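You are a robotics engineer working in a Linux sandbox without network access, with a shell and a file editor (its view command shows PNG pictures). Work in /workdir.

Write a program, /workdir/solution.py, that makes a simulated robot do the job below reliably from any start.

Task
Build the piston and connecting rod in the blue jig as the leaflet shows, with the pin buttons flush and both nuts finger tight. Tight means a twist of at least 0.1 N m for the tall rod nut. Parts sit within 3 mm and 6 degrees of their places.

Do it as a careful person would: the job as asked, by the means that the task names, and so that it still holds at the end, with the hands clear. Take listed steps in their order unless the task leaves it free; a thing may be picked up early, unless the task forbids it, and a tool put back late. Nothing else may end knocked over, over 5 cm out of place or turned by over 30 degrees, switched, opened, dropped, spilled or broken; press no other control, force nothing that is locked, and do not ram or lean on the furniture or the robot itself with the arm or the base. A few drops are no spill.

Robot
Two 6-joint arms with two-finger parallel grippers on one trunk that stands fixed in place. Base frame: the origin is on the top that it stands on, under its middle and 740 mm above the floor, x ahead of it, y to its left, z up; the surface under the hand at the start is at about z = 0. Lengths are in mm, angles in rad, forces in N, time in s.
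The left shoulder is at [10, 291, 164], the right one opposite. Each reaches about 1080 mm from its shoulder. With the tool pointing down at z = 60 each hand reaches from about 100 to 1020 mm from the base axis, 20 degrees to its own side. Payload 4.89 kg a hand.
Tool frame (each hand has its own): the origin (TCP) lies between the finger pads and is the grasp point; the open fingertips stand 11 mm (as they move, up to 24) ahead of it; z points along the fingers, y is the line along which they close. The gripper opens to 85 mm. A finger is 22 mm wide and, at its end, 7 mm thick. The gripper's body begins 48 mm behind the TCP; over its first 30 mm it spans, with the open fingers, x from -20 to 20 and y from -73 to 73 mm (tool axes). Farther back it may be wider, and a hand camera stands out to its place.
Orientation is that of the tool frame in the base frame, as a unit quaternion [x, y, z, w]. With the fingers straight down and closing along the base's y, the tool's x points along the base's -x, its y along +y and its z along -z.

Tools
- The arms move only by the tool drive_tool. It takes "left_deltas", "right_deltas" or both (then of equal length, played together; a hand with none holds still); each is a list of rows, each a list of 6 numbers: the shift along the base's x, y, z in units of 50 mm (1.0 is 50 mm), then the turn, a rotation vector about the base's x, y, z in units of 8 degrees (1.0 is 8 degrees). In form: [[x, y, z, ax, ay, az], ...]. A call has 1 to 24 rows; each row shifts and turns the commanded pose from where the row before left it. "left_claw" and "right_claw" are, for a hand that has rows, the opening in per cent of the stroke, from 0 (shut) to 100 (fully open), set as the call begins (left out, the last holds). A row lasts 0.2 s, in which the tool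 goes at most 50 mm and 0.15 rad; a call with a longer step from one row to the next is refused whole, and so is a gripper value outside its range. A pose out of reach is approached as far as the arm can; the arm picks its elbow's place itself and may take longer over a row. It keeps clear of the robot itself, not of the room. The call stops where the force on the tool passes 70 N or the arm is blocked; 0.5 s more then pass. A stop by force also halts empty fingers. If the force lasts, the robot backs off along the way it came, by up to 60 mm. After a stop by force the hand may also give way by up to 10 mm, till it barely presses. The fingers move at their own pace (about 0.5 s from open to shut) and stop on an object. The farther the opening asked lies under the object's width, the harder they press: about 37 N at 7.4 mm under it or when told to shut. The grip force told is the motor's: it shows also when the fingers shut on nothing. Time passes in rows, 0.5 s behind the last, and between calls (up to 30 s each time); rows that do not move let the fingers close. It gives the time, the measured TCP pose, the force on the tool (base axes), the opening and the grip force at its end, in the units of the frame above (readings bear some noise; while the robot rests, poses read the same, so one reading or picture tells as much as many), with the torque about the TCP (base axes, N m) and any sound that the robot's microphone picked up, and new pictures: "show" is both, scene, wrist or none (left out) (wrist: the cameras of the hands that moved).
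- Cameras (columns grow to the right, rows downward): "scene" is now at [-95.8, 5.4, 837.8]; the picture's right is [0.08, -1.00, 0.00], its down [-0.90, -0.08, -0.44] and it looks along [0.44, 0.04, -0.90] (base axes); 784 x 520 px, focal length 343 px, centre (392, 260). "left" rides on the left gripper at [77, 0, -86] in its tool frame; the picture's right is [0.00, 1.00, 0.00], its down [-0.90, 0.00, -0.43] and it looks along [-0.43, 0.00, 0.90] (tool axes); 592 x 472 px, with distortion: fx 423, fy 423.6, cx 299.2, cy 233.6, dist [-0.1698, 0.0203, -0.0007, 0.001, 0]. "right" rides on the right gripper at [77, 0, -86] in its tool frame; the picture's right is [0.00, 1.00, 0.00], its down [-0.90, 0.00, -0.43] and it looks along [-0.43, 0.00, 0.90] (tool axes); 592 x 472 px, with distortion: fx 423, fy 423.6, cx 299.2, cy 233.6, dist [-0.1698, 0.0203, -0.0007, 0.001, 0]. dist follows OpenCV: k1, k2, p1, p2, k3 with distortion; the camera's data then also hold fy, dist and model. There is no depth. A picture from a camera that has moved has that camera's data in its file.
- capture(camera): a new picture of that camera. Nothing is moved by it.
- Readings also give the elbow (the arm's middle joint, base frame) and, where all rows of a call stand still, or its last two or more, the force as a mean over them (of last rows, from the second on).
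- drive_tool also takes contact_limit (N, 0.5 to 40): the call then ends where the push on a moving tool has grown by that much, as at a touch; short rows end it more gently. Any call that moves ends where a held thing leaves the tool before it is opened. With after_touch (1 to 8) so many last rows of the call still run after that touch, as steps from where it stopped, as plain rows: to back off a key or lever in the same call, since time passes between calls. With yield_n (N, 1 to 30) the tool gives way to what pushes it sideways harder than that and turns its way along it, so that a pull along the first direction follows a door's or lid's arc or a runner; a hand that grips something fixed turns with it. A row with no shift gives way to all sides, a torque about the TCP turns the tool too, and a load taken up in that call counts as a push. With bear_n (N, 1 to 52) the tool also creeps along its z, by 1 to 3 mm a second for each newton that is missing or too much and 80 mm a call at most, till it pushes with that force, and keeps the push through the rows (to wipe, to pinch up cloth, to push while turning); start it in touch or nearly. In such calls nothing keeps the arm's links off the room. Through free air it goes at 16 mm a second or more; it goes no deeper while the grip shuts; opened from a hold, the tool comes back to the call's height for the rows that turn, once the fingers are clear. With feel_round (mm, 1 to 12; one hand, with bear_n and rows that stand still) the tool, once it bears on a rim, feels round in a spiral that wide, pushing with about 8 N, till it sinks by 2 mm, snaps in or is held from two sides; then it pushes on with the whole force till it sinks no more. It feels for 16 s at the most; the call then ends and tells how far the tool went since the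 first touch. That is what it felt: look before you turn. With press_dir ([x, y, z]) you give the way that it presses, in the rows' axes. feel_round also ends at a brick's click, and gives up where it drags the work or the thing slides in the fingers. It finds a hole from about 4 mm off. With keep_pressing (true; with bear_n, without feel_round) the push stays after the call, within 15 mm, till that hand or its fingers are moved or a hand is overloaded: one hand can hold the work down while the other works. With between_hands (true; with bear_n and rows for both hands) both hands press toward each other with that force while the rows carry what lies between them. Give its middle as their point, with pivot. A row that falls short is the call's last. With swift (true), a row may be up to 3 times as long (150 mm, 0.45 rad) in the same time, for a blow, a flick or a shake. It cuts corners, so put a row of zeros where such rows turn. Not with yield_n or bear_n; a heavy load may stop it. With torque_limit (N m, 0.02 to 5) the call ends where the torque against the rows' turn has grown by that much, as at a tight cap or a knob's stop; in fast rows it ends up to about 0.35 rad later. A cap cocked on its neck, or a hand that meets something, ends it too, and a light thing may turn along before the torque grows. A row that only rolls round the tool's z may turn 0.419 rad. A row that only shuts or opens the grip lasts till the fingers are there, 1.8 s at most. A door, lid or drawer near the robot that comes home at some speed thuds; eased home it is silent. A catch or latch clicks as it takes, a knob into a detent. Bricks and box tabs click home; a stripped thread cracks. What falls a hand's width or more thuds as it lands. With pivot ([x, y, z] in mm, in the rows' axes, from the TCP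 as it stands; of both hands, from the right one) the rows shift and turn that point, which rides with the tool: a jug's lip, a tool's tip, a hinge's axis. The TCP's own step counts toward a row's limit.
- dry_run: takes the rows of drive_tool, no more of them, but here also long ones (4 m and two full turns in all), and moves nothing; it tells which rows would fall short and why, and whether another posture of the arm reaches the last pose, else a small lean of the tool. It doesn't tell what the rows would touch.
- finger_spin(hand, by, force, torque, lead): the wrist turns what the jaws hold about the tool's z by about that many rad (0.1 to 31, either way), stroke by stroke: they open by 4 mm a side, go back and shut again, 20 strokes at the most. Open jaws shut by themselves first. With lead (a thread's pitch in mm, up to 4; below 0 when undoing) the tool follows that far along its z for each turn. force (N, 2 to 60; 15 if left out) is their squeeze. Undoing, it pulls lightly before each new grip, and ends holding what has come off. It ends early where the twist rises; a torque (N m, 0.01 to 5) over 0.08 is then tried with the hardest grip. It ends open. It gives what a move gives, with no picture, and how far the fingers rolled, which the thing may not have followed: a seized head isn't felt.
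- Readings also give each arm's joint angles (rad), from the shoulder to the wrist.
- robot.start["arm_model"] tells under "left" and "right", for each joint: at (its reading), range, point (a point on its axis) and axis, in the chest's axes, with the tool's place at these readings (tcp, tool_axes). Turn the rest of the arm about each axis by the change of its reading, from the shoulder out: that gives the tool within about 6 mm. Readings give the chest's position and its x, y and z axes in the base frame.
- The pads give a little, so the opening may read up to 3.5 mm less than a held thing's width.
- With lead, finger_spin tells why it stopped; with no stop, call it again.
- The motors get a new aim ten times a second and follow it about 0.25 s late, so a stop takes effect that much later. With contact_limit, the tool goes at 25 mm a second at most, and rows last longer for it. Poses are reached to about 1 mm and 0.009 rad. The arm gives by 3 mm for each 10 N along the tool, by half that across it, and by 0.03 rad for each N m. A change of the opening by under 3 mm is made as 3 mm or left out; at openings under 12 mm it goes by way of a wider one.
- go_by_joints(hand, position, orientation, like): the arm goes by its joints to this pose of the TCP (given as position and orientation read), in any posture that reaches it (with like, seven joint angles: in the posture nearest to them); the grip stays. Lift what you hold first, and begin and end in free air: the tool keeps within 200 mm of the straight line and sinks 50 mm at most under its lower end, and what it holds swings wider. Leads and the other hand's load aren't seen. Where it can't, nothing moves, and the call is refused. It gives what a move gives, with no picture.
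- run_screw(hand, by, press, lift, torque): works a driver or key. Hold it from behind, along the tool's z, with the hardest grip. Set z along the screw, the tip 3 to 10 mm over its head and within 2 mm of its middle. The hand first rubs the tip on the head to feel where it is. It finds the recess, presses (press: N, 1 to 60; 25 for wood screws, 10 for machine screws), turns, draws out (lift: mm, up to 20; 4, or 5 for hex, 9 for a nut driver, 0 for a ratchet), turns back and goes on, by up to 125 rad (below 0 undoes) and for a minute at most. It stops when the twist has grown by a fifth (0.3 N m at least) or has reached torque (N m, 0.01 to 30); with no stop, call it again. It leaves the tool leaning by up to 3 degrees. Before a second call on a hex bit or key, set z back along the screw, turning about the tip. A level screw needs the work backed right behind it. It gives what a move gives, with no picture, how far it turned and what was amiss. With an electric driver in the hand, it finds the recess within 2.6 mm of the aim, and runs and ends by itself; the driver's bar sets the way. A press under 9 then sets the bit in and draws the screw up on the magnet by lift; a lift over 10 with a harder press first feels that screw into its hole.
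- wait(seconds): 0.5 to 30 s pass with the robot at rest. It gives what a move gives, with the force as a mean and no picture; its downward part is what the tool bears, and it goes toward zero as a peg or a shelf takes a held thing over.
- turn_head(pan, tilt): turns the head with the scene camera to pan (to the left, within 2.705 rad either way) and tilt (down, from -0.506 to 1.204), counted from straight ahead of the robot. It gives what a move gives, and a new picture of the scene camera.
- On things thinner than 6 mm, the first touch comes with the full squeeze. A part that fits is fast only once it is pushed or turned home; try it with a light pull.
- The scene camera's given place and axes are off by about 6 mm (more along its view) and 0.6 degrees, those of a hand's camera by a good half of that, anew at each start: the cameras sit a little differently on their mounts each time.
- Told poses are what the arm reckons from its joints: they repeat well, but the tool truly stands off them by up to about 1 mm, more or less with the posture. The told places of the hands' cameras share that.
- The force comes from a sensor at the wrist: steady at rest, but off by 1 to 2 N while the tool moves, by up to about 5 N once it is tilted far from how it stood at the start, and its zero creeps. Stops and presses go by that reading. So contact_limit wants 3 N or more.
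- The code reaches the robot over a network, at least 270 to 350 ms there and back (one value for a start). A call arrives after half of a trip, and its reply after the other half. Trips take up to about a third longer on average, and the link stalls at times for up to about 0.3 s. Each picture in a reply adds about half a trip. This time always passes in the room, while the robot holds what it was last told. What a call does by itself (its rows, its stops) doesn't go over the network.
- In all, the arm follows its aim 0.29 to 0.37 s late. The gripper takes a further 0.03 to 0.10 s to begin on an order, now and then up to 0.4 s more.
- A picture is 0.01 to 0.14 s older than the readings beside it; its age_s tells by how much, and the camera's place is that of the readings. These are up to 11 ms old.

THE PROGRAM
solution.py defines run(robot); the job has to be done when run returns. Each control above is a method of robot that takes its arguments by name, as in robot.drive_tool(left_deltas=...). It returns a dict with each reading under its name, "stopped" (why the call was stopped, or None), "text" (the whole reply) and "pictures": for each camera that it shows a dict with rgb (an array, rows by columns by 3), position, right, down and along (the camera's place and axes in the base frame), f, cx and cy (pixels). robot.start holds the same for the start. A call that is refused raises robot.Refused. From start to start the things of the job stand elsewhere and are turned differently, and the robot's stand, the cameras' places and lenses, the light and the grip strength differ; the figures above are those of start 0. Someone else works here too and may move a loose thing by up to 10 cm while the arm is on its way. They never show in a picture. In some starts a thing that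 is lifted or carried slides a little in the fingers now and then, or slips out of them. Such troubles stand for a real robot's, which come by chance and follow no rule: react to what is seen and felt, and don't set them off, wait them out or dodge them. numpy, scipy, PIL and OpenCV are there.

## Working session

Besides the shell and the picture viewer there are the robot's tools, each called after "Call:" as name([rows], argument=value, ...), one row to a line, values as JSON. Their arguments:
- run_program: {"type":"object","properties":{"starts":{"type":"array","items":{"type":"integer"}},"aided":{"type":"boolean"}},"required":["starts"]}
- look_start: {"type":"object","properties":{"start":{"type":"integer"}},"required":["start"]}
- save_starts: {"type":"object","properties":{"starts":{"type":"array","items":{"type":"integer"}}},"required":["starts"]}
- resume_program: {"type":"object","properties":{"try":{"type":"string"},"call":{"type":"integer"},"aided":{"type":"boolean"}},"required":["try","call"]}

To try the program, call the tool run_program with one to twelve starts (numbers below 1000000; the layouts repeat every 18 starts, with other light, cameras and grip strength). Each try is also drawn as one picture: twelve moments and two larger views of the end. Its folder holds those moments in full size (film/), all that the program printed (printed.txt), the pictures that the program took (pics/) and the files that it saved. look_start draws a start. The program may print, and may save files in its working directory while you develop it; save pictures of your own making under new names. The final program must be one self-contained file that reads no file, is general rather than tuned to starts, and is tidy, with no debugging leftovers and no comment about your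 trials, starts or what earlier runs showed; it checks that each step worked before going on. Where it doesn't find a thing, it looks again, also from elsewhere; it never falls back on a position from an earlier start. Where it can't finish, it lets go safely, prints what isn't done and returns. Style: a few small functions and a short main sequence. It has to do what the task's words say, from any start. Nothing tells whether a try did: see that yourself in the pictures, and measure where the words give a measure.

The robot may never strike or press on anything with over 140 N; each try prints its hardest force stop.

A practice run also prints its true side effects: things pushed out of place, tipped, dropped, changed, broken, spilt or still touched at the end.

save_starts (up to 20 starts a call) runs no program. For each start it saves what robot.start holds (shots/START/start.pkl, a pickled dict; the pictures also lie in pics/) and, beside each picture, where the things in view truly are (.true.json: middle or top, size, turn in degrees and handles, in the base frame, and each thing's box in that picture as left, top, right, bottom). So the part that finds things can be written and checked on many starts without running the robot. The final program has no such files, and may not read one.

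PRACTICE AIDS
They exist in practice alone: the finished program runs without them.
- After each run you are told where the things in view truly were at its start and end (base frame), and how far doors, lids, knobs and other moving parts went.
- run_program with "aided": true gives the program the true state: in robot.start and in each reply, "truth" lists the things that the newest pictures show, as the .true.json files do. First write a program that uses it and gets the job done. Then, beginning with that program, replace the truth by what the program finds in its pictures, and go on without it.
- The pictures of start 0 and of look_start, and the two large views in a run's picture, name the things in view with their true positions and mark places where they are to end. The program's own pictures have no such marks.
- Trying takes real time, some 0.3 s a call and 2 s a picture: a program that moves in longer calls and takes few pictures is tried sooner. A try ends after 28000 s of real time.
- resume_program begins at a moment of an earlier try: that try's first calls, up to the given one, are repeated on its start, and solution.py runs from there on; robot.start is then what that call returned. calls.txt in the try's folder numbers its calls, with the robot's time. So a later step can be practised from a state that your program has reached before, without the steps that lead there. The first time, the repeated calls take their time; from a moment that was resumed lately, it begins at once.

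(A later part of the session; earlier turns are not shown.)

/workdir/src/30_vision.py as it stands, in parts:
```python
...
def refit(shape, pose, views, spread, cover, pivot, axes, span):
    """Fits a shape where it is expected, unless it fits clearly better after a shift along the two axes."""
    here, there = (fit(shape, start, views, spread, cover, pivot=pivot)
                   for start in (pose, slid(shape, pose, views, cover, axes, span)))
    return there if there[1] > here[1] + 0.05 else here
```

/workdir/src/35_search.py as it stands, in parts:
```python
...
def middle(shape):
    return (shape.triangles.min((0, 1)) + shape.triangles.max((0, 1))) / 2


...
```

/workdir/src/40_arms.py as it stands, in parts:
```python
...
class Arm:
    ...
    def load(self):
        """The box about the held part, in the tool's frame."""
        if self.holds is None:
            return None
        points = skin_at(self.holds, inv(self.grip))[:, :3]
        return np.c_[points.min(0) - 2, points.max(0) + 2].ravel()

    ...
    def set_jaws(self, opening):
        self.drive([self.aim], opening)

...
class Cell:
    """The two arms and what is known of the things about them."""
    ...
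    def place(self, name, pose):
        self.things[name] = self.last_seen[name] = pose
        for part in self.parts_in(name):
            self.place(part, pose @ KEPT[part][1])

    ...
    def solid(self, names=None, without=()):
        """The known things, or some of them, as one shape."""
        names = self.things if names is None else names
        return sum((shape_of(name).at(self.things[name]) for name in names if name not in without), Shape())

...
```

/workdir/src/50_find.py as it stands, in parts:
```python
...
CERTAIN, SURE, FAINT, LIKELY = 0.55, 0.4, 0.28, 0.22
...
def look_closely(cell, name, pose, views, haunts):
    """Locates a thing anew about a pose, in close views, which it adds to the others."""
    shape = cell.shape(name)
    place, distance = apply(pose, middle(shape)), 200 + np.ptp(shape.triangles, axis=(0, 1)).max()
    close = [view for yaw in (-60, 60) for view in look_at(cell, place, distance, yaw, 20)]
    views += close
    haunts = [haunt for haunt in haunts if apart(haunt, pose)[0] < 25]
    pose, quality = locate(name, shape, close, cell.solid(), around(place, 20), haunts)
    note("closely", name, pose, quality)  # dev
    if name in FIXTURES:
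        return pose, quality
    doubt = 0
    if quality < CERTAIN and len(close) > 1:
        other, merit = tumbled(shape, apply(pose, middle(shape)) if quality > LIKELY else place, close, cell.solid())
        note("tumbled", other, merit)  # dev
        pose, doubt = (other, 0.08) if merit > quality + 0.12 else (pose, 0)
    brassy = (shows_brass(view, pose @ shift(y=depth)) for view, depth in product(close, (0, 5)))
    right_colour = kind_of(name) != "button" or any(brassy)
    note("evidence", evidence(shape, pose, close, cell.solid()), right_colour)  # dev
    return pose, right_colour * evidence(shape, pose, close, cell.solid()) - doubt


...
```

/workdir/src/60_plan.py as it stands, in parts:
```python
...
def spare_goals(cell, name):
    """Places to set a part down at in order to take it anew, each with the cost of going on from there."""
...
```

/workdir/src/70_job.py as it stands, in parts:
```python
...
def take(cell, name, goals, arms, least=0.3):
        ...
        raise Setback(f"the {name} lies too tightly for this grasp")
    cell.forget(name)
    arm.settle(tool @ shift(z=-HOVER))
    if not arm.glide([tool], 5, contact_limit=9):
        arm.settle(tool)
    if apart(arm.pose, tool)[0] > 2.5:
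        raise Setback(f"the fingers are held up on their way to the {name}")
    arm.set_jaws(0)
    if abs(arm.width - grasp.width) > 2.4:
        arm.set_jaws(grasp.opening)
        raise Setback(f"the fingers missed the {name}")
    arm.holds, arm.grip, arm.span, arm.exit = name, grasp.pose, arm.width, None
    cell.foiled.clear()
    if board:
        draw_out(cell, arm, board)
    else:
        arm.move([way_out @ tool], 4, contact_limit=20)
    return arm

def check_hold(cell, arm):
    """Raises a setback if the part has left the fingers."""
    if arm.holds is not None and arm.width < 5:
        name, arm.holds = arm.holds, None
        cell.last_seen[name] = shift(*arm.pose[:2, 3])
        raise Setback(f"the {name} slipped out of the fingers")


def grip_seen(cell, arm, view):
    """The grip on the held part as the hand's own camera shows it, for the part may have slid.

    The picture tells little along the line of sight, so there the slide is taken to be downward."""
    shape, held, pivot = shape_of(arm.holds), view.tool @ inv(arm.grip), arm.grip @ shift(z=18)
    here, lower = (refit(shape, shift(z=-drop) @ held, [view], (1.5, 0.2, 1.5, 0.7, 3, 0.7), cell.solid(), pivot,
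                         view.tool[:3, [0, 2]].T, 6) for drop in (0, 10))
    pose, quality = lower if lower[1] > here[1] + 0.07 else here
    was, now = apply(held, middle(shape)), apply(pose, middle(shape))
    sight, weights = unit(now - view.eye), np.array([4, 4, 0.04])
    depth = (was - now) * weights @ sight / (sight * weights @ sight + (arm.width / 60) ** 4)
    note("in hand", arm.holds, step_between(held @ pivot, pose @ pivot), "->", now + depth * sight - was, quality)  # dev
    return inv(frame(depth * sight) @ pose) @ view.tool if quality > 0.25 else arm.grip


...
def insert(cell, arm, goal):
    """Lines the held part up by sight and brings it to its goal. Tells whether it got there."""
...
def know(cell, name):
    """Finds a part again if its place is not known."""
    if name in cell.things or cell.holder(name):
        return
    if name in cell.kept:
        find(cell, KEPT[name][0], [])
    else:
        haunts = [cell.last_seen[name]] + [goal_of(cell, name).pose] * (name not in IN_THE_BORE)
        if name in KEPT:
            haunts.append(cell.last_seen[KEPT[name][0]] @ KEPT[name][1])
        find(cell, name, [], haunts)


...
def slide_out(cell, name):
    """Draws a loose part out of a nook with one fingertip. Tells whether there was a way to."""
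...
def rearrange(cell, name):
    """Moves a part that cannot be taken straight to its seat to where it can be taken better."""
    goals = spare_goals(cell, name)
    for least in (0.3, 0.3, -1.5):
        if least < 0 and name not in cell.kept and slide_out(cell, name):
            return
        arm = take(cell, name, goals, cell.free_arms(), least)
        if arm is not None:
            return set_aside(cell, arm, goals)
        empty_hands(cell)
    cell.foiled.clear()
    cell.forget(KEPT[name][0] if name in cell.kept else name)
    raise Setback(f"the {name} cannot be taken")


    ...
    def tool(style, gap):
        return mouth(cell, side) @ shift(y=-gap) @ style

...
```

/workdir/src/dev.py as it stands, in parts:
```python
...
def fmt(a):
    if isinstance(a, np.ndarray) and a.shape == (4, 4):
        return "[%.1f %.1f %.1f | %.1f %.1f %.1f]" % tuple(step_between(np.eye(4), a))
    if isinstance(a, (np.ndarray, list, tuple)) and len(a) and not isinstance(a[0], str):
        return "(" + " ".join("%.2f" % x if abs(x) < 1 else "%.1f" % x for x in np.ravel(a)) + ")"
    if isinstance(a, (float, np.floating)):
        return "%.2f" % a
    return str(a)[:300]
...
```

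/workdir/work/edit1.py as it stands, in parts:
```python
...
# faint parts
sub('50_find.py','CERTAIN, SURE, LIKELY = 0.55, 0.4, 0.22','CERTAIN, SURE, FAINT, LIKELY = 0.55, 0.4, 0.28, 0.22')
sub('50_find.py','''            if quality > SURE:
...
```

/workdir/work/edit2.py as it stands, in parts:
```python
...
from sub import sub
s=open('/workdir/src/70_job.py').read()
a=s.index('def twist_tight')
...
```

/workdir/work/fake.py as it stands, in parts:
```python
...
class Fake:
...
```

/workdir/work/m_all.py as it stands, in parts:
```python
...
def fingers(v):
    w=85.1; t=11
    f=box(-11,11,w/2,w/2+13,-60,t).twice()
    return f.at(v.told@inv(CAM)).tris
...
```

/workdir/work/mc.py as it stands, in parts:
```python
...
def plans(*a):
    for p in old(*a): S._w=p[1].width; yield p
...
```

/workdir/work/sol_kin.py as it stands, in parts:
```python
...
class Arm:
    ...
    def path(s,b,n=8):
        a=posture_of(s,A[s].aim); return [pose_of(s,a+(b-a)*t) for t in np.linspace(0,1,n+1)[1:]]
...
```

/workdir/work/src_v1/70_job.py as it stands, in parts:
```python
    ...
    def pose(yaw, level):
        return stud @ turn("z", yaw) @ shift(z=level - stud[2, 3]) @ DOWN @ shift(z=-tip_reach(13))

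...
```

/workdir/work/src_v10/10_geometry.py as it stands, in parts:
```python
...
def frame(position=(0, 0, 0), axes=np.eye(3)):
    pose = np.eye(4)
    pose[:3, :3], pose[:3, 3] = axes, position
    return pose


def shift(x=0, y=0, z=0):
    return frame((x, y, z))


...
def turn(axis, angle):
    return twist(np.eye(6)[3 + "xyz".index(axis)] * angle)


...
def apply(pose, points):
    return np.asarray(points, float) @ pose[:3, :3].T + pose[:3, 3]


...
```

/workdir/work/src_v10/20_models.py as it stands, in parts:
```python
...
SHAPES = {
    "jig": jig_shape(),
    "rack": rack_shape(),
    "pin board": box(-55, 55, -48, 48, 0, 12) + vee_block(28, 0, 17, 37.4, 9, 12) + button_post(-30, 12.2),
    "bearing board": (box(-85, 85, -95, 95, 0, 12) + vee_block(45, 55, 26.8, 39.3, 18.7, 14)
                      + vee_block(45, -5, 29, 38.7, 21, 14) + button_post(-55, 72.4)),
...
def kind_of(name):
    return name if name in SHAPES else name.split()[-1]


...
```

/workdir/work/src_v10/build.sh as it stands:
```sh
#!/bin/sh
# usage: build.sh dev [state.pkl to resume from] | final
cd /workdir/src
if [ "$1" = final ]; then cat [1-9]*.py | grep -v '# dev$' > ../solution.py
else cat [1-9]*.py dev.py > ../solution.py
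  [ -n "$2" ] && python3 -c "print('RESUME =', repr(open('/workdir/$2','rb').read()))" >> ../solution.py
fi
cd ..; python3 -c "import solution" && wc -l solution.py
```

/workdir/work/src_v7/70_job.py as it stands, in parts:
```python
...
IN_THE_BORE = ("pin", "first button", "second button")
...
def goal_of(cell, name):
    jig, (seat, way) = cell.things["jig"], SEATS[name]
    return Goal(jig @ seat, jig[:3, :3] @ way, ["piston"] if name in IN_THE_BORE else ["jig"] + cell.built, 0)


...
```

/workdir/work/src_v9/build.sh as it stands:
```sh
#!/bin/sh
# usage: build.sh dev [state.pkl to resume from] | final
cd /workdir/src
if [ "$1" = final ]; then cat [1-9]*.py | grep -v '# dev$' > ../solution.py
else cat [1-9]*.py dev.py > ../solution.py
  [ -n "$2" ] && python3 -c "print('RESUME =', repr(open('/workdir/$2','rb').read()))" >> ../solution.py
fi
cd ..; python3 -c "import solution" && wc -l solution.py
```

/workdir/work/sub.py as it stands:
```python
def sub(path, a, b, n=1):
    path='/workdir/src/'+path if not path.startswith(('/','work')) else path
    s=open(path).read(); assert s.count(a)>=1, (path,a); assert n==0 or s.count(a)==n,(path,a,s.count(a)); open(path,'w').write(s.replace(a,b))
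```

```bash
cd /workdir; cat src/dev.py; sed -n 1,255p src/40_arms.py
```

```text
import resource, pickle, os, sys, gc, ctypes, time, traceback
LOG = []
STATE = dict(t=0, calls=0, pics=0, cell=None, cap=2800)
def bore(r):
    cell = STATE["cell"]
    if cell is None or "rod" not in cell.built or "jig" not in cell.things:
        return ""
    J = inv(cell.things["jig"])
    near = [(t, apply(J, t["centre"])) for t in r.get("truth") or [] if t["name"] in ("new piston", "gudgeon pin", "pin button") and "centre" in t]
    return "BORE " + " ".join("%s %.1f" % (t["name"].split()[-1][:3], p[1]) for t, p in near if abs(p[1]) < 60 and abs(p[0]) < 30)
def fmt(a):
    if isinstance(a, np.ndarray) and a.shape == (4, 4):
        return "[%.1f %.1f %.1f | %.1f %.1f %.1f]" % tuple(step_between(np.eye(4), a))
    if isinstance(a, (np.ndarray, list, tuple)) and len(a) and not isinstance(a[0], str):
        return "(" + " ".join("%.2f" % x if abs(x) < 1 else "%.1f" % x for x in np.ravel(a)) + ")"
    if isinstance(a, (float, np.floating)):
        return "%.2f" % a
    return str(a)[:300]
def note(*args):
    with open("log.txt", "a") as f:
        f.write("%6.1f " % STATE["t"] + " ".join(fmt(a) for a in args) + "\n")
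def watch(arm, poses, limits):
    r = arm.reading; STATE["t"] = r["t"]
    with open("moves.txt", "a") as f:
        f.write("%6.1f %s n%d %s miss %s F %s w %.1f %s %s %s\n" % (r["t"], arm.side, len(poses), fmt(arm.pose), fmt(step_between(poses[-1], arm.pose)), fmt(r[arm.side + "_force"]), arm.width, limits or "", (r["stopped"] or "")[:60], bore(r)))
    if r["t"] > STATE["cap"]:
        note("TIME CAP"); raise RuntimeError("time cap")
    if r["stopped"] and not limits:
        note("STOP", arm.side, arm.pose, r["stopped"])
    extra = [k for k in r if "sound" in k or "heard" in k or "micro" in k]
    if extra:
        note("SOUND", [str(r[k]) for k in extra])
TRUE_NAME = dict(piston="new piston", rod="connecting rod", pin="gudgeon pin", button="pin button", shell="bearing shell", gauge="crankpin gauge", cap="rod cap", nut="tall rod nut")
DISTURB = dict(size=0.0, done=set())
def disturbed(cell, end, way, goal):
    name = [a.holds for a in cell.arms if a.holds][0]
    seed = int(abs(cell.robot.start["left_position"][0] * 10))
    if not goal.guides or name in DISTURB["done"] or not DISTURB["size"] or seed % 3:
        return end
    DISTURB["done"].add(name)
    v = np.random.default_rng(seed + len(DISTURB["done"])).normal(size=3)
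    v = unit(v - way * (v @ way)) * DISTURB["size"]
    note("disturbed", v)
    return frame(v) @ end
DROP = dict(names=[], count=1, todo=None)
BY_LAYOUT = {}
BOARDS = [(287.0, 321.0), (176.0, -331.0), (263.0, -246.0), (194.0, 257.0), (280.0, 275.0), (217.0, 325.0), (173.0, 263.0), (222.0, 326.0), (380.0, 252.0), (294.0, 309.0), (234.0, 252.0), (198.0, 262.0), (213.0, 250.0), (304.0, 387.0), (235.0, 203.0), (283.0, 305.0), (285.0, 327.0), (207.0, 296.0)]
def dropped(arm, route):
    if STATE["cell"] is None or "pin board" not in STATE["cell"].last_seen:
        return
    if DROP["todo"] is None and BY_LAYOUT:
        DROP["names"] = BY_LAYOUT.get(int(norm(np.array(BOARDS) - STATE["cell"].last_seen["pin board"][:2, 3], axis=1).argmin()), [])
    rng = np.random.default_rng(int(abs(arm.robot.start["left_position"][0] * 10 + arm.robot.start["right_position"][1] * 1000)) + STATE["pics"] * (DROP["todo"] is not None))
    if DROP["todo"] is None:
        DROP["todo"] = list(rng.permutation(DROP["names"])[:DROP["count"]])
    if arm.holds in DROP["todo"] and len(route) > 4:
        DROP["todo"].remove(arm.holds)
        arm.move(route[1:2 + int(rng.uniform(0, 0.8) * (len(route) - 3))])
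        arm.set_jaws(arm.width + 12); arm.set_jaws(0)
        note("DROPPED", arm.holds, arm.pose)
        raise Setback("dropped on purpose")
def keep(view, arm, cell, reply):
    STATE["pics"] += 1
    truth, extra = reply.get("truth") or [], []
    if arm.holds:
        at = apply(view.tool @ inv(arm.grip), middle(shape_of(arm.holds)))
        same = [t for t in truth if t["name"] == TRUE_NAME[kind_of(arm.holds)] and "centre" in t]
        if same:
            t = min(same, key=lambda t: norm(t["centre"] - at))
            extra = ["TRUE-belief", t["centre"] - at, "tilt", t["tilt"], "yaw", t["yaw"]]
    elif "pin" in cell.built and 38 < arm.width < 42:
        J = inv(cell.things["jig"])
        extra = ["%s %.0f t%d" % (t["name"][-6:], apply(J, t["centre"])[1], t["tilt"]) for t in truth if t["name"] in ("new piston", "gudgeon pin", "pin button") and "centre" in t]
    if not arm.holds:
        extra += ["%s(%.0f %.0f %.0f t%d)" % (n[:1] + n.split()[-1], *t["centre"], t["tilt"]) for n in SEATS if n not in cell.things and n in cell.last_seen for t in truth
                  if t["name"] == TRUE_NAME[kind_of(n)] and "centre" in t and not any(kind_of(m) == kind_of(n) and norm(apply(p, middle(shape_of(m))) - t["centre"]) < 6 for m, p in cell.things.items() if m in SEATS)]
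    note("pic", STATE["pics"], arm.side, *extra)
    os.makedirs("views", exist_ok=True)
    meta = {k: v for k, v in view.__dict__.items() if k not in ("image", "field", "blind")}
    pickle.dump(dict(meta=meta, truth=truth, things=dict(cell.things), holds=arm.holds, grip=arm.grip, side=arm.side, kept=list(cell.kept), built=list(cell.built),
                     poses={a.side: a.pose for a in cell.arms}), open("views/%03d.pkl" % STATE["pics"], "wb"))
def checkpoint(cell, steps):
    STATE["cell"] = cell
    gc.collect(); ctypes.CDLL("libc.so.6").malloc_trim(0)
    state = dict(left=len(steps), t=STATE["t"], things=cell.things, last_seen=cell.last_seen, kept=cell.kept, built=cell.built,
                 arms=[{k: v for k, v in arm.__dict__.items() if k not in ("robot", "reading")} for arm in cell.arms])
    pickle.dump(state, open("state%02d.pkl" % len(steps), "wb"))
RESUME = None
TRIAL = None
def awkward(cell):
    for name in ("first nut", "second nut"):
        know(cell, name)
        if apart(cell.things[name], cell.things["jig"])[0] < 100:
            rearrange(cell, name)
            return False
    return True
def resumed(cell, steps):
    if TRIAL:
        DROP["names"] = []; STATE["cap"] = 700
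        return steps[:1] + [("trial", TRIAL)]
    if RESUME is None:
        return steps
    state = pickle.loads(RESUME)
    cell.things, cell.last_seen, cell.kept, cell.built = state["things"], state["last_seen"], state["kept"], state["built"]
    reading = cell.robot.wait(seconds=0.5)
    for arm, saved in zip(cell.arms, state["arms"]):
        arm.__dict__.update(saved); arm.reading = reading
    return steps[-state["left"]:]


# ---------------------------------------------------------------- moving and looking

ROW_UNITS = np.array([50, 50, 50, 8, 8, 8])
ASIDE, FAR_ASIDE, PARKING_HEIGHT = 20, 120, 600


class Arm:
    """One arm, with what it was last told, what it holds and how its camera sits."""

    def __init__(self, robot, side):
        self.robot, self.side, self.reading = robot, side, robot.start
        self.bias, self.mount = np.eye(4), np.eye(4)
        self.aim, self.opening = self.pose, self.width
        self.holds = self.grip = self.span = self.exit = None
        self.came_from = self.aim
        self.busy = False

    @property
    def pose(self):
        axes = Rotation.from_quat(self.reading[self.side + "_orientation"]).as_matrix()
        return self.bias @ frame(self.reading[self.side + "_position"], axes)

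    @property
    def width(self):
        return self.reading[self.side + "_width"]

    @property
    def force(self):
        return np.array(self.reading[self.side + "_force"])

    @property
    def twist(self):
        return self.reading[self.side + "_ft_torque"][2]

    @property
    def parked(self):
        return posture_of(self.side, self.aim)[2] > PARKING_HEIGHT - 30

    @property
    def load(self):
        """The box about the held part, in the tool's frame."""
        if self.holds is None:
            return None
        points = skin_at(self.holds, inv(self.grip))[:, :3]
        return np.c_[points.min(0) - 2, points.max(0) + 2].ravel()

    def rows(self, poses):
        steps = [step_between(a, b) / ROW_UNITS for a, b in zip([self.aim] + poses, poses)]
        return {self.side + "_deltas": np.array(steps).tolist()}

    def drive(self, poses, opening=None, **limits):
        """Plays one row for each pose. Gives the reason if the robot stopped."""
        self.opening = self.opening if opening is None else min(opening, WIDE_OPEN)
        claw = {self.side + "_claw": 100 * self.opening / WIDE_OPEN} if opening is not None else {}
        self.reading = self.robot.drive_tool(**self.rows(poses), **claw, **limits)
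        miss = step_between(poses[-1], self.pose)
        lost = self.reading["stopped"] or norm(miss[:3]) > 3 or norm(miss[3:]) > 2
        self.aim = self.pose if lost else stepped(poses[-1], miss * (0 if limits else 0.5))
        watch(self, poses, limits)  # dev
        return self.reading["stopped"]

    def glide(self, poses, pace=45, **limits):
        """Moves through the poses on straight lines. Gives the reason if the robot stopped."""
        poses = [p for a, b in zip([self.aim] + poses, poses) for p in line(a, b, pace)]
        while poses:
            poses = line(self.aim, poses[0], 49) + poses[1:]
            if self.drive(poses[:24], **limits):
                return self.reading["stopped"]
            poses = poses[24:]
        return None

    def move(self, poses, pace=45, **limits):
        """Glides to the last pose, or raises a setback."""
        stopped = self.glide(poses, pace, **limits)
        if stopped or apart(self.pose, poses[-1])[0] > 5:
            raise Setback(f"the {self.side} arm did not get there ({(stopped or 'it fell short')[:100]})")

    def settle(self, pose, near=(0.6, 0.5)):
        for _ in range(3):
            if any(np.greater(apart(self.pose, pose), near)):
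                self.move([pose], 10)

    def set_jaws(self, opening):
        self.drive([self.aim], opening)

    def back_off(self):
        """Leaves a tight place by the way that was noted on entering it."""
        if self.exit is not None:
            self.glide([frame(self.exit[:3, 3], self.aim[:3, :3])], 5, contact_limit=25)
        self.exit, self.busy = None, False

    def fault(self, poses):
        """Why the arm could not go through the poses, if so."""
        try:
            reply = self.robot.dry_run(**self.rows(poses))
        except self.robot.Refused as refusal:
            return str(refusal)
        return None if "every row is in reach" in reply else reply["text"]


class Cell:
    """The two arms and what is known of the things about them."""

    def __init__(self, robot):
        self.robot = robot
        self.arms = [Arm(robot, side) for side in SIDES]
        self.things, self.last_seen = {}, {}
        self.kept, self.built, self.foiled = list(KEPT), [], []
        self.chance = np.random.default_rng(0)

    def parts_in(self, holder):
        return [name for name in self.kept if KEPT[name][0] == holder]

    def place(self, name, pose):
        self.things[name] = self.last_seen[name] = pose
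        for part in self.parts_in(name):
            self.place(part, pose @ KEPT[part][1])

    def forget(self, name):
        self.kept, self.built = ([part for part in parts if part != name] for parts in (self.kept, self.built))
        for thing in [name] + self.parts_in(name):
            self.things.pop(thing, None)

    def shape(self, name):
        """A thing's shape, with the parts that it keeps."""
        return sum((shape_of(part).at(KEPT[part][1]) for part in self.parts_in(name)), shape_of(name))

    def solid(self, names=None, without=()):
        """The known things, or some of them, as one shape."""
        names = self.things if names is None else names
        return sum((shape_of(name).at(self.things[name]) for name in names if name not in without), Shape())

    def other(self, arm):
        return self.arms[arm is self.arms[0]]

    def holder(self, name):
        return next((arm for arm in self.arms if arm.holds == name), None)

    def free_arms(self):
        return [arm for arm in self.arms if not arm.busy and arm.holds is None]

    def parking(self, arm, swing):
        """Where a hand will be once it has been asked to swing aside."""
        now = posture_of(arm.side, arm.aim)[0]
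        swing = min(swing, swing_limits(arm.side, arm.aim, self.things)[1] - 3)
        if arm.busy or arm.parked and now > swing - 3:
            return arm.aim
        return pose_of(arm.side, (max(swing, now), 330, PARKING_HEIGHT, 0, 0, 0))

    def room(self, arm, swing=FAR_ASIDE, without=()):
        """The room that an arm has once the other has swung aside; with no swing, the other stays."""
        other = self.other(arm)
        things = {name: pose for name, pose in self.things.items() if name not in without}
        return Room(arm.side, things, swing_limits(arm.side, arm.aim, things),
                    links(other.side, other.aim if swing is None else self.parking(other, swing)))

    def look(self, arm):
        reply = self.robot.capture(camera=arm.side)
        view = View(reply["pictures"][arm.side])
        view.opening, view.tool = arm.width, arm.bias @ view.told @ inv(CAMERA)
        view.pose = arm.bias @ view.told @ arm.mount
        bars = [MAST] + links(arm.side, arm.pose)[:3] + links(self.other(arm).side, self.other(arm).pose)
        keep(view, arm, self, reply)  # dev
        fingers = finger_shape(arm.width).at(view.tool)
        view.blind = sum((bar(*link) for link in bars), SHAPES["stand"] + fingers).triangles
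        return view


def cheapest(options, surcharge):
    """Yields options (cost, ...) by their cost plus a surcharge, of which it works out as few as it can."""
    waiting = []
    for index, (cost, *option) in enumerate(sorted(options, key=lambda option: option[0])):
        while waiting and waiting[0][0] <= cost:
            yield heapq.heappop(waiting)[2]
        cost += surcharge(*option) if cost < np.inf else 0
        if cost < np.inf:
            heapq.heappush(waiting, (cost, index, (cost, *option)))
    yield from (option for _, _, option in sorted(waiting))


def follow(arm, route, opening=None):
    """Goes up first, so that the corner is not cut and the jaws open in free air."""
    arm.came_from = route[0]
    if apart(arm.aim, route[0])[0] > 3:
        arm.move(route[:1])
    if opening is not None and opening != arm.opening:
        arm.set_jaws(opening)
    dropped(arm, route)  # dev
    arm.move(route[1:])


def park(cell, arm, swing=ASIDE):
    goal = cell.parking(arm, swing)
    if goal is not arm.aim:
        room = cell.room(arm, None)
        route = room.route(arm.aim, goal, arm.width, arm.load)
        if route is None:
            arm.glide([shift(z=20) @ arm.aim], contact_limit=15)
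            follow(arm, room.route(arm.aim, arm.came_from, arm.width, arm.load) or [arm.aim] * 2)
            raise Setback(f"the {arm.side} arm has no way out")
        follow(arm, route)


def travel(cell, arm, goal, opening=None, then=()):
    """Takes the hand to the goal, provided that it can go on to the poses in `then`. Tells whether it did."""
    width = arm.width if opening is None else opening
    for swing in (ASIDE, FAR_ASIDE):
        room = cell.room(arm, swing)
        route = room.route(arm.aim, goal, width, arm.load)
        if route is None or any(room.clearance(pose, width) == -99 for pose in then):
            continue
        park(cell, cell.other(arm), swing)
        trial = route[:1] + route[-2:0:-(len(route) // 5 + 1)][::-1] + [goal]
        for pose in then:
            leg = across_to(arm.side, trial[-1], pose)
            trial += leg[::-max(len(leg) // 4 + 1, 6)][::-1]
        fault = arm.fault(trial[:24])
        if fault is None:
            follow(arm, route, opening)
            return True
        note("fault", arm.side, fault[:150])  # dev
        if "other arm" not in fault:
            break
    return False


def look_at(cell, target, distance, yaw=None, slant=0, arms=None):
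    """A picture of the target, taken as nearly as can be with the hand at this yaw and the sight at this slant."""
    def camera_stops(arm):
        room, roll = cell.room(arm), posture_of(arm.side, arm.aim)[5]
        for turned, slanted, farther in product(range(0, 360, 30), {slant, 0, 20, 35}, (0, 100)):
            sight = frame(target) @ turn("z", turned) @ turn("y", -slanted) @ shift(z=distance + farther)
            pose = sight @ turn("y", 15) @ DOWN @ frame(-CAMERA[:3, 3])
            change = abs(posture_of(arm.side, pose)[5] - roll) / 8 if yaw is None else abs(wrap(turned - yaw))
            yield change + abs(slanted - slant) + farther / 2 + effort(arm, target), arm, room, pose, sight[:3, 3]

    def blocked(arm, room, pose, eye):
        sight = np.c_[np.linspace(0.9 * target + 0.1 * eye, eye, 12), np.zeros(12)]
        free = (room.clearance(pose, WIDE_OPEN) > 22
                and ball_gap(sight, np.r_[room.bounds, balls_along(links(arm.side, pose)[:3])]) > 10)
        return 100 * hidden(eye, target[None] + (0, 0, 8), cover)[0] if free else np.inf

    cover = (cell.solid() + SHAPES["stand"]).triangles
    stops = (stop for arm in arms or cell.free_arms() for stop in camera_stops(arm))
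    for _, arm, _, pose, _ in islice(cheapest(stops, blocked), 12):
        if travel(cell, arm, pose, WIDE_OPEN):
            return [cell.look(arm)]
    return []


def effort(arm, place):
    """The cost of using this arm at this place: for coming out of its parking, and for reaching across."""
    return 30 * arm.parked + 0.2 * max(-place[1] * SIDES[arm.side], 0)
```

```bash
cd /workdir; cp -r src work/src_v11; python3 - <<'E'
import sys; sys.path.insert(0,'work')
from sub import sub
sub('70_job.py', '''    """Raises a setback if the part has left the fingers."""
    if arm.holds is not None and arm.width < 5:
        name, arm.holds = arm.holds, None
        cell.last_seen[name] = shift(*arm.pose[:2, 3])
''', '''    """Raises a setback if the part has left the fingers. Over its seat, it may have dropped into that."""
    if arm.holds is not None and arm.width < 5:
        name, arm.holds = arm.holds, None
        goal = goal_of(cell, name).pose
        over_seat = name not in IN_THE_BORE and norm((arm.pose @ inv(arm.grip) - goal)[:2, 3]) < 20
        cell.last_seen[name] = goal if over_seat else shift(*arm.pose[:2, 3])
''')
sub('70_job.py', '''        haunts = [cell.last_seen[name]] + [goal_of(cell, name).pose] * (name not in IN_THE_BORE)
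''', '''        haunts = [cell.last_seen[name]]
''')
sub('70_job.py', '''    if abs(arm.width - grasp.width) > 2.4:
        arm.set_jaws(grasp.opening)
''', '''    if not -2.4 < arm.width - grasp.width < 2.4 + 2 * (kind_of(name) == "nut"):  # A nut's flange will do as well.
        arm.set_jaws(grasp.opening)
''')
sub('70_job.py', '''    here, lower = (refit(shape, shift(z=-drop) @ held, [view], (1.5, 0.2, 1.5, 0.7, 3, 0.7), cell.solid(), pivot,
                         view.tool[:3, [0, 2]].T, 6) for drop in (0, 10))
''', '''    spread = (1.5, 0.2, 1.5, 0.7, 3, 3 if arm.holds == "rod" else 0.7)
    here, lower = (refit(shape, shift(z=-drop) @ held, [view], spread, cell.solid(), pivot, view.tool[:3, [0, 2]].T, 6)
                   for drop in (0, 10))
''')
sub('50_find.py', '''    doubt = 0
    if quality < CERTAIN and len(close) > 1:
''', '''    doubt = 0
    if kind_of(name) == "nut" and pose[2, 3] > 60:
        doubt = CERTAIN - FAINT  # A bare stud looks much like a nut.
    elif quality < CERTAIN and len(close) > 1:
''')
E
src/build.sh dev; cat work/mc.py | head -80; grep -n "second nut" runs/036_start199/log.txt | head -8 | cut -c1-200
```

```text
2322 solution.py
"""kinematic test: mc.py whole layouts..  |  mc.py part[,part] seeds.. (part dropped at random)"""
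import sys,pickle,time,os,numpy as np
sys.path.insert(0,'/workdir'); import solution as S
from numpy.linalg import inv,norm
from scipy.spatial.transform import Rotation
from scipy.spatial import KDTree
src=open('/workdir/work/fake.py').read(); exec(src[src.index('class Fake'):src.index('LOG=[]')])
LOG=[]
S.note=lambda *a: (LOG.append(a), a[0]=="slid too far" and print(a)); S.watch=S.checkpoint=S.dropped=lambda *a:None
S.draw_out=lambda cell,arm,board: arm.move([S.frame(18*cell.things[board][:3,:3]@S.OUT)@arm.aim])
class V: tool=np.eye(4)
S.Cell.look=lambda s,arm: V
def confirm(cell,name,view): cell.robot.next_width=S._w
S.confirm=confirm
S._w=0; old=S.plans
def plans(*a):
    for p in old(*a): S._w=p[1].width; yield p
S.plans=plans
S.grip_seen=lambda cell,arm,view: arm.grip
S.sighted=lambda *a: np.eye(4)
S.inspect=lambda cell,arm,name,goal: cell.place(name,goal.pose)
S.shows_brass=lambda *a: True
h=[0]
def nut_height(*a): return 0.5
S.nut_height=nut_height; S.takes_twist=lambda *a: True
sq=S.square_up
def square_up(cell):
    cell.robot.next_width=26; return sq(cell)
S.square_up=square_up
def settled(name,pose):
    k=S.kind_of(name); shape=S.SHAPES[k]
    if pose[2,3]>100: return pose
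    up=max((S.apply(same,att[2,:3]) for att,_ in S.RESTS[k] for same in S.SYMMETRIES[k]),key=lambda u:u@pose[2,:3])
    r=Rotation.align_vectors([(0,0,1)],[pose[:3,:3]@up])[0].as_matrix()
    c=S.apply(pose,S.middle(shape))
    return S.shift(*c[:2])@S.resting(shape,S.frame((0,0,0),r@pose[:3,:3]))
ORIG={}
def find(cell,name,*a):
    if name in S.FIXTURES: cell.place(name,cell.last_seen[name])
    elif name in ORIG and norm(ORIG[name][:3,3]-cell.last_seen[name][:3,3])<1e-6: cell.place(name,ORIG[name])
    else: cell.place(name,settled(name,cell.last_seen[name]))
S.find=find
ld=S.let_down
def let_down(cell,arm): LOG.append(('SETBACK','LET DOWN')); return ld(cell,arm)
S.let_down=let_down
def things_of(i):
    things=pickle.load(open(f'/workdir/work/things{i}.pkl','rb'))
    if (inv(things['jig'])@things['pin board'])[1,3]>0: things['jig']=things['jig']@S.turn('z',180)
    return things
def report(only=None):
    out=[]
    for l in LOG:
        if l[0]=='take' and (only is None or l[1] in only):
            out.append('%s:%s c%d t%s'%(l[1].replace('first ','1').replace('second ','2')[:4],l[2][0],l[5],'/'.join('%.0f'%x for x in l[6])))
        if l[0]=='slide out': out.append('SLIDE:%s %s'%(l[2][0],S.fmt(l[6])))
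        if l[0]=='square up': out.append('SQ:%s %s'%(l[1][0],S.fmt(l[2])))
        if l[0] in('SETBACK','UNFINISHED') and 'brought' not in str(l[1]): out.append('!'+str(l[1])[-22:])
    return ' '.join(out[:22])
def dropped_cell(name,seed):
    rng=np.random.default_rng(seed+1000*list(S.SEATS).index(name)); i=seed%18
    cell=S.Cell(Fake())
    for n,p in things_of(i).items(): cell.place(n,p)
    home=cell.things[name][:2,3]
    for n in S.SEATS:
        if n==name: break
        cell.forget(n); cell.place(n,S.goal_of(cell,n).pose@S.shift(y={'pin':21,'button':6}.get(S.kind_of(n),0))); cell.built.append(n)
    cell.forget(name); k=S.kind_of(name); shape=S.SHAPES[k]
    tree=KDTree(np.concatenate([S.skin_at(*t,True)[:,:3] for t in list(cell.things.items())+[('stand',np.eye(4))]])); ground=S.height_map(cell.solid()+S.FEET)
    while True:
        u=rng.uniform(); xy=u*home+(1-u)*cell.things['jig'][:2,3]+rng.normal(size=2)*50
        a=rng.integers(len(S.RESTS[k])); pose=S.shift(*xy)@S.turn('z',rng.uniform(0,360))@S.resting(shape,S.RESTS[k][a][0])
        g=float(ground(np.r_[xy,0]))
        if g>13: continue
        pose=S.shift(z=g)@pose; pts=S.skin_at(name,pose,True)[:,:3]
        if (pts[:,2]>=ground(pts)-0.5).all() and tree.query(pts[pts[:,2]>g+3])[0].min()>1: break
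    cell.place(name,pose); return cell,i,xy,a,g
if __name__=='__main__':
  if sys.argv[1]=='late':
    for i in map(int,sys.argv[2:]):
        cell=S.Cell(Fake()); things=things_of(i); LOG.clear(); ORIG.update(things); t=time.process_time()
28: 116.6 locate second nut [85.7 -10.2 8.6 | 76.7 72.6 63.1] 0.49
31: 156.8 closely second nut [103.7 -11.0 8.6 | 74.4 -76.3 -66.3] 0.46
308:1154.0 ===== second nut cpu 260.45 MB 119 821 09:05
309:1154.0 SETBACK the second nut cannot be taken
311:1204.6 locate second nut [150.2 -27.9 178.3 | -0.0 -0.0 -150.0] 0.49
314:1215.2 closely second nut [151.7 -30.7 178.1 | 0.0 -0.0 21.1] 0.44
327:1266.4 SETBACK the second nut is not on its stud
329:1273.6 locate second nut [151.5 -28.8 178.3 | 0.0 -0.0 120.5] 0.51
```

```bash
cd /workdir; cat > work/t_nook.py <<'E'
import sys,pickle,time,numpy as np
sys.path.insert(0,'/workdir'); sys.path.insert(0,'/workdir/work')
import mc; S=mc.S
from itertools import islice
st=pickle.load(open('runs/036_start199/state03.pkl','rb'))
def cell_of():
    cell=S.Cell(mc.Fake())
    cell.things,cell.last_seen,cell.kept,cell.built=dict(st['things']),dict(st['last_seen']),list(st['kept']),list(st['built'])
    return cell
cell=cell_of(); name='second nut'
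print(S.fmt(cell.things[name]), S.fmt(S.apply(cell.things[name],S.middle(S.SHAPES['nut']))), S.fmt(cell.things['jig']))
goals=S.spare_goals(cell,name)
base=cell.things[name]
rng=np.random.default_rng(0)
for k in range(5):
    c=S.apply(base,S.middle(S.SHAPES['nut']))
    d=rng.normal(size=3)*(0.5,0.5,0.0)*(k>0); yaw=rng.normal()*3*(k>0); roll=rng.uniform(0,60)*(k>0)
    cell.place(name,S.frame(c+d)@S.turn('z',yaw)@S.frame(-c)@base@S.turn('z',roll))
    out=[]
    for least in (0.3,-1.5,-2.5):
        t=time.time()
        ps=list(islice(S.plans(cell,name,goals,cell.arms,least),100))
        out.append('%.1f: n=%d %s (%.0fs)'%(least,len(ps),sorted({(p[0].side[0],int(p[1].cost)) for p in ps})[:5],time.time()-t))
    print(S.fmt(d),round(yaw,1),round(roll),out,flush=True)
E
OMP_NUM_THREADS=1 OPENBLAS_NUM_THREADS=1 timeout 400 python3 work/t_nook.py
```

```text
[103.8 -11.8 8.6 | -124.0 -24.0 105.6] (96.2 -11.6 7.4) [179.0 -29.2 0.0 | 0.0 -0.0 0.0]
(0.00 -0.00 0.00) 0.0 0 ['0.3: n=0 [] (2s)', '-1.5: n=0 [] (2s)', "-2.5: n=11 [('l', 96), ('l', 200), ('r', 96), ('r', 200)] (8s)"]
(0.18 0.65 0.00) -2.1 56 ['0.3: n=0 [] (2s)', "-1.5: n=4 [('l', 200), ('r', 200)] (4s)", "-2.5: n=15 [('l', 96), ('l', 200), ('r', 96), ('r', 200)] (9s)"]
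(-0.31 0.02 -0.00) -0.7 44 ['0.3: n=0 [] (3s)', "-1.5: n=4 [('l', 190), ('r', 190)] (4s)", "-2.5: n=12 [('l', 190), ('l', 200), ('r', 190), ('r', 200)] (8s)"]
(-0.37 -0.27 -0.00) 1.2 25 ['0.3: n=0 [] (2s)', '-1.5: n=0 [] (2s)', "-2.5: n=6 [('l', 96), ('l', 190), ('r', 96), ('r', 190)] (6s)"]
(-0.06 0.68 -0.00) 1.1 37 ['0.3: n=0 [] (1s)', "-1.5: n=6 [('l', 200), ('r', 200)] (4s)", "-2.5: n=6 [('l', 200), ('r', 200)] (6s)"]
```

```bash
cd /workdir; sed -n 1,185p src/25_robot.py; sed -n 336,345p runs/036_start199/log.txt | cut -c1-200; awk '$1>1360 && $1<1385' runs/036_start199/moves.txt | cut -c1-230
```

```text
# ---------------------------------------------------------------- the robot's shape

SIDES = {"left": 1, "right": -1}
ARM_BASE = np.array([60.0, 420.0, 164.0])
UPPER_ARM, FOREARM, SIDE_STEP, WRIST_LINK, HAND_LENGTH, WIDE_OPEN = 425, 392, 134, 100, 242, 85
DOWN = turn("y", 180)
CAMERA = frame((77, 0, -86), np.array([[0, 1, 0], [-0.9019, 0, -0.432], [-0.432, 0, 0.9019]]).T)
CAMERA_ENDS = [(-55, 0, -84), (101, 0, -84)]
MAST = (np.array([11.0, 0, 107]), np.array([-170.0, 0, 830]), 20)
HUGE = 1e8
TABLE = np.array([[0, 0, -HUGE, HUGE]])


def tip_reach(opening):
    """How far the fingertips stand ahead of the TCP."""
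    return np.sqrt(57.5 ** 2 - (opening / 2 - 5.5) ** 2) - 33


def hand_boxes(opening):
    """Half of the hand, as x, y and z ranges in the tool's frame: pad, its back, knuckle, palm, links, camera."""
    y, tip = opening / 2, tip_reach(opening)
    return np.array([(-11, 11, y, y + 7.5, tip - 37.5, tip), (-7.5, 7.5, y + 7.5, y + 13.5, tip - 45, tip - 6),
                     (-19, 19, y + 2, y + 33, tip - 60, tip - 40), (-20, 20, 0, 41, -80, -48),
                     (-15, 15, 41, max(62, y + 31), -78, -48), (-55, 101, 0, 16, -120, -84)])


def finger_shape(opening):
    """What the hand's own camera sees of it."""
    y, tip = opening / 2, tip_reach(opening)
    link = loft([[(x, b + d, z) for x, d in ((-20, 0), (20, 0), (20, 24), (-20, 24))]
                 for b, z in ((3, -80), (y + 1, tip - 40))])
    return (box(*hand_boxes(opening)[0]) + box(-8, 8, y + 7.5, y + 14.5, tip - 40, tip - 5)
            + box(-19, 19, y + 2, y + 35, tip - 60, tip - 36) + link).twice()


def mirrored(pose, side):
    mirror = np.diag([1, SIDES[side], 1, 1])
    return mirror @ pose @ mirror


def posture_of(side, pose):
    """The arm's swing, the wrist's reach and height from the shoulder, and the hand's pitch, lean and roll."""
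    pose = mirrored(pose, side)
    x, z = pose[:3, 0], pose[:3, 2]
    wrist = pose[:3, 3] - HAND_LENGTH * z - ARM_BASE
    swing = np.arctan2(wrist[1], wrist[0]) + np.arcsin(min(SIDE_STEP / norm(wrist[:2]), 1))
    ahead, outward = np.array([[np.cos(swing), np.sin(swing), 0], [-np.sin(swing), np.cos(swing), 0]])
    link = unit(np.cross(z, outward))
    wrist -= WRIST_LINK * link
    hand = np.arctan2(-link[2], link @ ahead), np.arcsin(z @ outward), np.arctan2(np.cross(link, x) @ z, -link @ x)
    return np.r_[np.degrees(swing), wrist @ ahead, wrist[2], np.degrees(hand)]


def pose_of(side, posture):
    swing, reach, height, pitch, lean, roll = posture
    wrist = frame(ARM_BASE) @ turn("z", swing) @ shift(reach, -SIDE_STEP, height) @ turn("y", pitch)
    hand = shift(WRIST_LINK) @ turn("x", lean) @ turn("z", roll) @ DOWN @ shift(z=HAND_LENGTH)
    return mirrored(wrist @ hand, side)


def within_range(posture):
    _, reach, height, _, _, roll = posture
    return abs(roll) < 171 and reach > 0 and 157 < np.hypot(reach, height) < 795


def links(side, pose):
    """The arm as bars (two ends, radius): base, shoulder, upper arm, elbow, forearm, wrist, hand."""
    swing, reach, height = posture_of(side, pose)[:3]
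    span = np.hypot(reach, height)
    rise = np.arctan2(height, reach) + np.arccos(
        np.clip((UPPER_ARM ** 2 + span ** 2 - FOREARM ** 2) / (2 * UPPER_ARM * span), -1, 1))
    x, z = UPPER_ARM * np.cos(rise), UPPER_ARM * np.sin(rise)
    joints = [(0, 0, -164), (0, 0, 0), (0, -138, 0), (x, -138, z), (x, -7, z), (reach, 13, height),
              (reach, -SIDE_STEP, height)]
    joints = np.r_[apply(frame(ARM_BASE) @ turn("z", swing), joints) * (1, SIDES[side], 1),
                   apply(pose, [(0, 0, -HAND_LENGTH), (0, 0, -115)])]
    hand = apply(pose, [(0, -48, -52), (0, 48, -52), (-30, 0, -100), (82, 0, -100), (0, 0, -52), (0, 0, 5)])
    return list(zip(joints, joints[1:], (75, 64, 55, 60, 45, 42, 42, 35))) + list(zip(hand[::2], hand[1::2], [24] * 3))


def balls_along(bars):
    return np.concatenate([np.linspace(np.r_[a, radius], np.r_[b, radius], 2 + int(norm(b - a) / radius))
                           for a, b, radius in bars])


def box_gaps(boxes, pose, balls):
    """The least distance from each box of a hand at `pose`, or from its mirror image, to the balls."""
    points = (balls[:, :3] - pose[:3, 3]) @ pose[:3, :3]
    points[:, 1] = abs(points[:, 1])
    out = np.maximum(boxes[:, None, 0::2] - points, points - boxes[:, None, 1::2])
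    return (norm(np.maximum(out, 0), axis=2) + np.minimum(out.max(2), 0) - balls[:, 3]).min(1, initial=99)


def ball_gap(some, others):
    return (cdist(some[:, :3], others[:, :3]) - some[:, 3:] - others[:, 3]).min(initial=99)


def swing_limits(side, pose, things):
    """How far an arm can swing before its shoulder's housing meets something tall, or might."""
    swing = posture_of(side, pose)[0]
    if "rack" not in things:
        return -165, max(swing, -5) + 1
    balls = np.concatenate([skin_at(*thing) for thing in things.items()])
    tall = balls[balls[:, 2] > 105, :2] * (1, SIDES[side]) - ARM_BASE[:2]
    met = heading(tall[norm(tall, axis=1) < 222].T) + 90
    inner, outer = met[met < swing].max(initial=-185), met[met >= swing].min(initial=185)
    return min(inner + 20, swing - 1), max(outer - 20, swing + 1)


class Room:
    """What one arm has to keep clear of: the things, the wall behind the leaflet, the mast and the other arm."""

    def __init__(self, side, things, swings, other_links):
        self.side, self.things, self.swings, self.known = side, {"stand": np.eye(4), **things}, swings, {}
        leaflet = things["leaflet"][0, 3]
        wall = (leaflet + np.sign(leaflet) * (120 + HUGE), 0, 0, HUGE)
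        self.bounds = np.r_[[wall], balls_along([MAST] + other_links)]
        self.rough = np.concatenate([TABLE] + [skin_at(*thing) for thing in self.things.items()])

    @cached_property
    def fine(self):
        points = [skin_at(*thing, True)[:, :3] for thing in self.things.items()]
        return KDTree(np.concatenate([np.zeros((0, 3))] + points), balanced_tree=False)

    def clearance(self, pose, opening, load=None):
        """How near the hand and its load come to the things; -99 where the arm cannot stand so."""
        posture = posture_of(self.side, pose)
        if not (within_range(posture) and self.swings[0] < posture[0] < self.swings[1]):
            return -99
        boxes = hand_boxes(opening) if load is None else np.r_[hand_boxes(opening), [load]]
        bars = links(self.side, pose)
        arm = balls_along(bars[2:8])[3:]
        if min(*box_gaps(boxes, pose, np.r_[self.bounds, balls_along(bars[:3])]), ball_gap(arm, self.bounds)) < 12:
            return -99
        near = self.rough[norm(self.rough[:, :3] - pose[:3, 3], axis=1) - self.rough[:, 3] < 220]
        gaps = np.r_[box_gaps(boxes, pose, near), ball_gap(arm, self.rough[::3]) - 3]
        for index in np.flatnonzero(gaps[:-1] < 4) if gaps.min() > -9 else ():
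            gaps[index] = min(self.fine_gap(boxes[index], pose), 8)
        return gaps.min()

    def fine_gap(self, box, pose):
        middles = apply(pose, box.reshape(3, 2).mean(1) * [(1, 1, 1), (1, -1, 1)])
        near = self.fine.query_ball_point(middles, norm(box[1::2] - box[::2]) / 2 + 6)
        points = self.fine.data[np.concatenate(near).astype(int)]
        return box_gaps(box[None], pose, np.r_[TABLE, np.c_[points, np.zeros(len(points))]])[0]

    def crowding(self, poses, opening, least=0.3):
        """The cost of a tight fit at these poses: infinite where less than `least` is left."""
        cost = 0
        for pose in poses:
            key = np.round(pose * 50).astype(int).tobytes(), opening
                self.known[key] = self.clearance(pose, opening)
            if self.known[key] < least:
                return np.inf
            cost = max(cost, 60 / (1 + self.known[key]) if self.known[key] > 0 else 60 - 60 * self.known[key])
        return cost

    def route(self, start, goal, opening, load):
        """The lowest clear way up, across and down to the goal, or None."""
        roll = posture_of(self.side, start)[5]
        start = start @ turn("z", SIDES[self.side] * (roll - np.clip(roll, -170, 170)))
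        for tuck, height in product((0, 130, 260), np.arange(max(min(start[2, 3], goal[2, 3]), 110), 600, 30)):
            top = raised(goal, height)
            way = [raised(start, height)] + across_to(self.side, raised(start, height), top, tuck)
            if all(self.clearance(pose, opening, load) > 22 for pose in way[len(way) // 2::-1] + way[len(way) // 2:]):
                clear = all(self.clearance(pose, opening) > 0 for pose in line(top, goal, 30))
                return way + [top, goal] if clear else None
        return None


def across_to(side, start, goal, tuck=0):
    """The poses on the way from posture to posture, which leads round the base and unwinds the wrist.

    Midway, the arm is drawn in by `tuck`."""
    def way(count):
        postures = np.linspace(*ends, count)
        postures[:, 1] -= tuck * (1 - np.linspace(-1, 1, count) ** 2)
        return [pose_of(side, posture) for posture in postures]

    ends = posture_of(side, start), posture_of(side, goal)
    rough = way(9)
    return way(2 + int(8 * max(max(apart(a, b) / np.array([44, 8])) for a, b in zip(rough, rough[1:]))))[1:]
1304.2 pic 75 right
1311.4 pic 76 right
1311.4 closely second nut [103.7 -10.9 8.9 | 74.9 -76.8 -65.2] 0.55
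1311.4 evidence 0.64 True
1366.8 take second nut right [-8.2 22.6 6.6 | 45.5 64.9 -59.2] 20 200.00 (20.9 20.8)
1366.8 pic 77 right
1366.8 confirm second nut [0.3 0.0 0.2 | 0.0 0.2 -0.0] 0.57
1379.7 SETBACK the fingers missed the second nut
1389.0 pic 78 right
1389.0 locate second nut [149.5 -27.6 178.4 | -2.8 1.0 -153.9] 0.51
1362.1 right n1 [82.4 -31.4 226.5 | -87.8 152.2 3.7] miss (-0.08 0.18 0.11 -0.01 0.04 -0.02) F (0.20 -1.2 0.10) w 20.5   BORE 
1366.8 right n19 [99.0 10.5 67.3 | 159.2 -7.3 -9.1] miss (0.23 -0.60 -0.24 -0.45 0.28 0.04) F (0.30 -0.90 0.70) w 20.5   BORE 
1368.7 right n1 [97.7 10.8 67.9 | 159.9 -7.3 -8.9] miss (-0.76 0.01 0.34 0.24 0.13 -0.21) F (0.10 -0.80 0.70) w 20.5   BORE 
1369.8 right n1 [99.0 11.4 67.6 | 159.9 -6.8 -8.8] miss (0.54 0.61 0.04 0.25 0.08 0.15) F (-0.10 -0.60 1.0) w 20.5   BORE 
1371.0 right n1 [98.4 10.3 67.5 | 159.5 -6.8 -8.1] miss (-0.06 -0.49 -0.06 -0.24 -0.34 0.24) F (-0.10 -0.60 0.90) w 20.5   BORE 
1373.6 right n8 [93.5 -2.3 29.5 | 159.8 -7.3 -8.9] miss (-0.16 0.33 -0.68 0.11 0.14 -0.21) F (-0.10 -0.60 1.0) w 20.5 {'contact_limit': 9}  BORE 
1374.7 right n1 [93.4 -2.3 29.5 | 159.8 -7.3 -8.9] miss (-0.26 0.33 -0.68 0.11 0.14 -0.21) F (0.00 -0.80 0.30) w 20.5   BORE 
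1375.9 right n1 [93.4 -2.3 29.5 | 159.8 -7.3 -8.9] miss (-0.26 0.33 -0.68 0.11 0.14 -0.21) F (0.00 -0.70 0.40) w 20.5   BORE 
1377.0 right n1 [93.6 -2.1 30.3 | 159.8 -7.3 -8.9] miss (-0.06 0.53 0.12 0.11 0.14 -0.21) F (0.50 -0.70 0.90) w 20.5   BORE 
1378.4 right n1 [93.5 -2.1 30.3 | 159.7 -6.7 -8.8] miss (-0.13 0.26 0.06 -0.02 0.04 0.38) F (0.60 -0.70 0.80) w 16.4   BORE 
1379.7 right n1 [93.5 -2.1 30.3 | 159.7 -6.7 -8.8] miss (-0.06 0.13 0.03 -0.01 0.02 0.19) F (0.30 -0.50 0.90) w 20.5   BORE 
1382.6 right n8 [99.2 10.7 66.9 | 159.8 -6.7 -8.6] miss (0.31 -0.10 -0.52 0.10 -0.11 0.11) F (-0.20 -0.40 0.10) w 20.5 {'contact_limit': 25}  BORE 
```

```bash
cd /workdir; python3 - <<'E'
import sys; sys.path.insert(0,'work')
from sub import sub
sub('70_job.py', '''    for least in (0.3, 0.3, -1.5):
        if least < 0 and name not in cell.kept and slide_out(cell, name):
''', '''    for attempt, least in enumerate((0.3, 0.3, -1.5, -2.5)):
        if attempt == 2 and name not in cell.kept and slide_out(cell, name):
''')
E
src/build.sh dev; for s in 199 200 204 209 216; do grep "=====" runs/036_start$s/log.txt | awk '{printf "%s/%s ", $(NF-2), $(NF-1)}'; echo; done; free -m; ps aux --sort=-rss | head -5 | cut -c1-200; ls work/*.log work/mem* 2>/dev/null
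```

```text
2322 solution.py
87/89 102/285 103/285 103/285 107/285 115/821 116/821 117/821 117/821 117/821 119/821 
87/89 95/284 103/284 103/284 107/284 112/284 113/284 114/284 114/284 114/284 118/284 118/284 118/284 
87/89 95/287 103/287 103/287 106/287 113/798 113/798 114/798 114/798 114/798 117/798 117/798 117/798 
87/89 95/287 103/287 103/287 107/287 112/287 113/287 114/287 115/287 115/287 119/287 119/287 119/287 
87/89 95/282 103/282 103/282 107/282 112/282 113/282 114/282 114/282 115/282 118/282 118/282 118/282 
               total        used        free      shared  buff/cache   available
Mem:            3984         386        3487          13         360        3598
Swap:              0           0           0
USER       PID %CPU %MEM    VSZ   RSS TTY      STAT START   TIME COMMAND
root         1  0.4  0.3  69376 15396 ?        S<Ll Dec27   5:02 /process_api --firecracker-init --addr 0.0.0.0:2024 --max-ws-buffer-size 32768 --block-local-connections --log-vsock-port 5002 --contro
agent    18363  0.0  0.1   7112  4232 ?        R    09:53   0:00 ps aux --sort=-rss
agent      446  0.0  0.0   6120  3576 ?        Ss   Dec27   0:01 bash /dev/fd/3
```

```bash
cd /workdir; export OMP_NUM_THREADS=1 OPENBLAS_NUM_THREADS=1; (timeout 280 python3 work/mc.py whole 1 2>&1 | cut -c1-900) & (timeout 280 python3 work/mc.py whole 5 2>&1 | cut -c1-900) ; wait
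```

```text
5 cpu 62 sim 635 rod:r c0 t0/0 1but:l c8 t48/15 2but:r c8 t29/15 cap:r c20 t0/0 cap:r c24 t45/30 cap:l c0 t0/0 1nut:l c17 t15/15 2nut:r c17 t0/0 SQ:r [173.3 -20.5 155.0 | 180.0 -0.0 0.0]
1 cpu 149 sim 674 rod:r c0 t0/0 1but:r c18 t47/2 1but:r c8 t1/15 2but:l c8 t19/15 cap:l c0 t0/0 1nut:l c17 t0/0 2nut:r c200 t21/21 2nut:l c180 t23/53 2nut:l c17 t0/0 SQ:r [176.0 -29.0 155.0 | -0.0 -180.0 -0.0]
```

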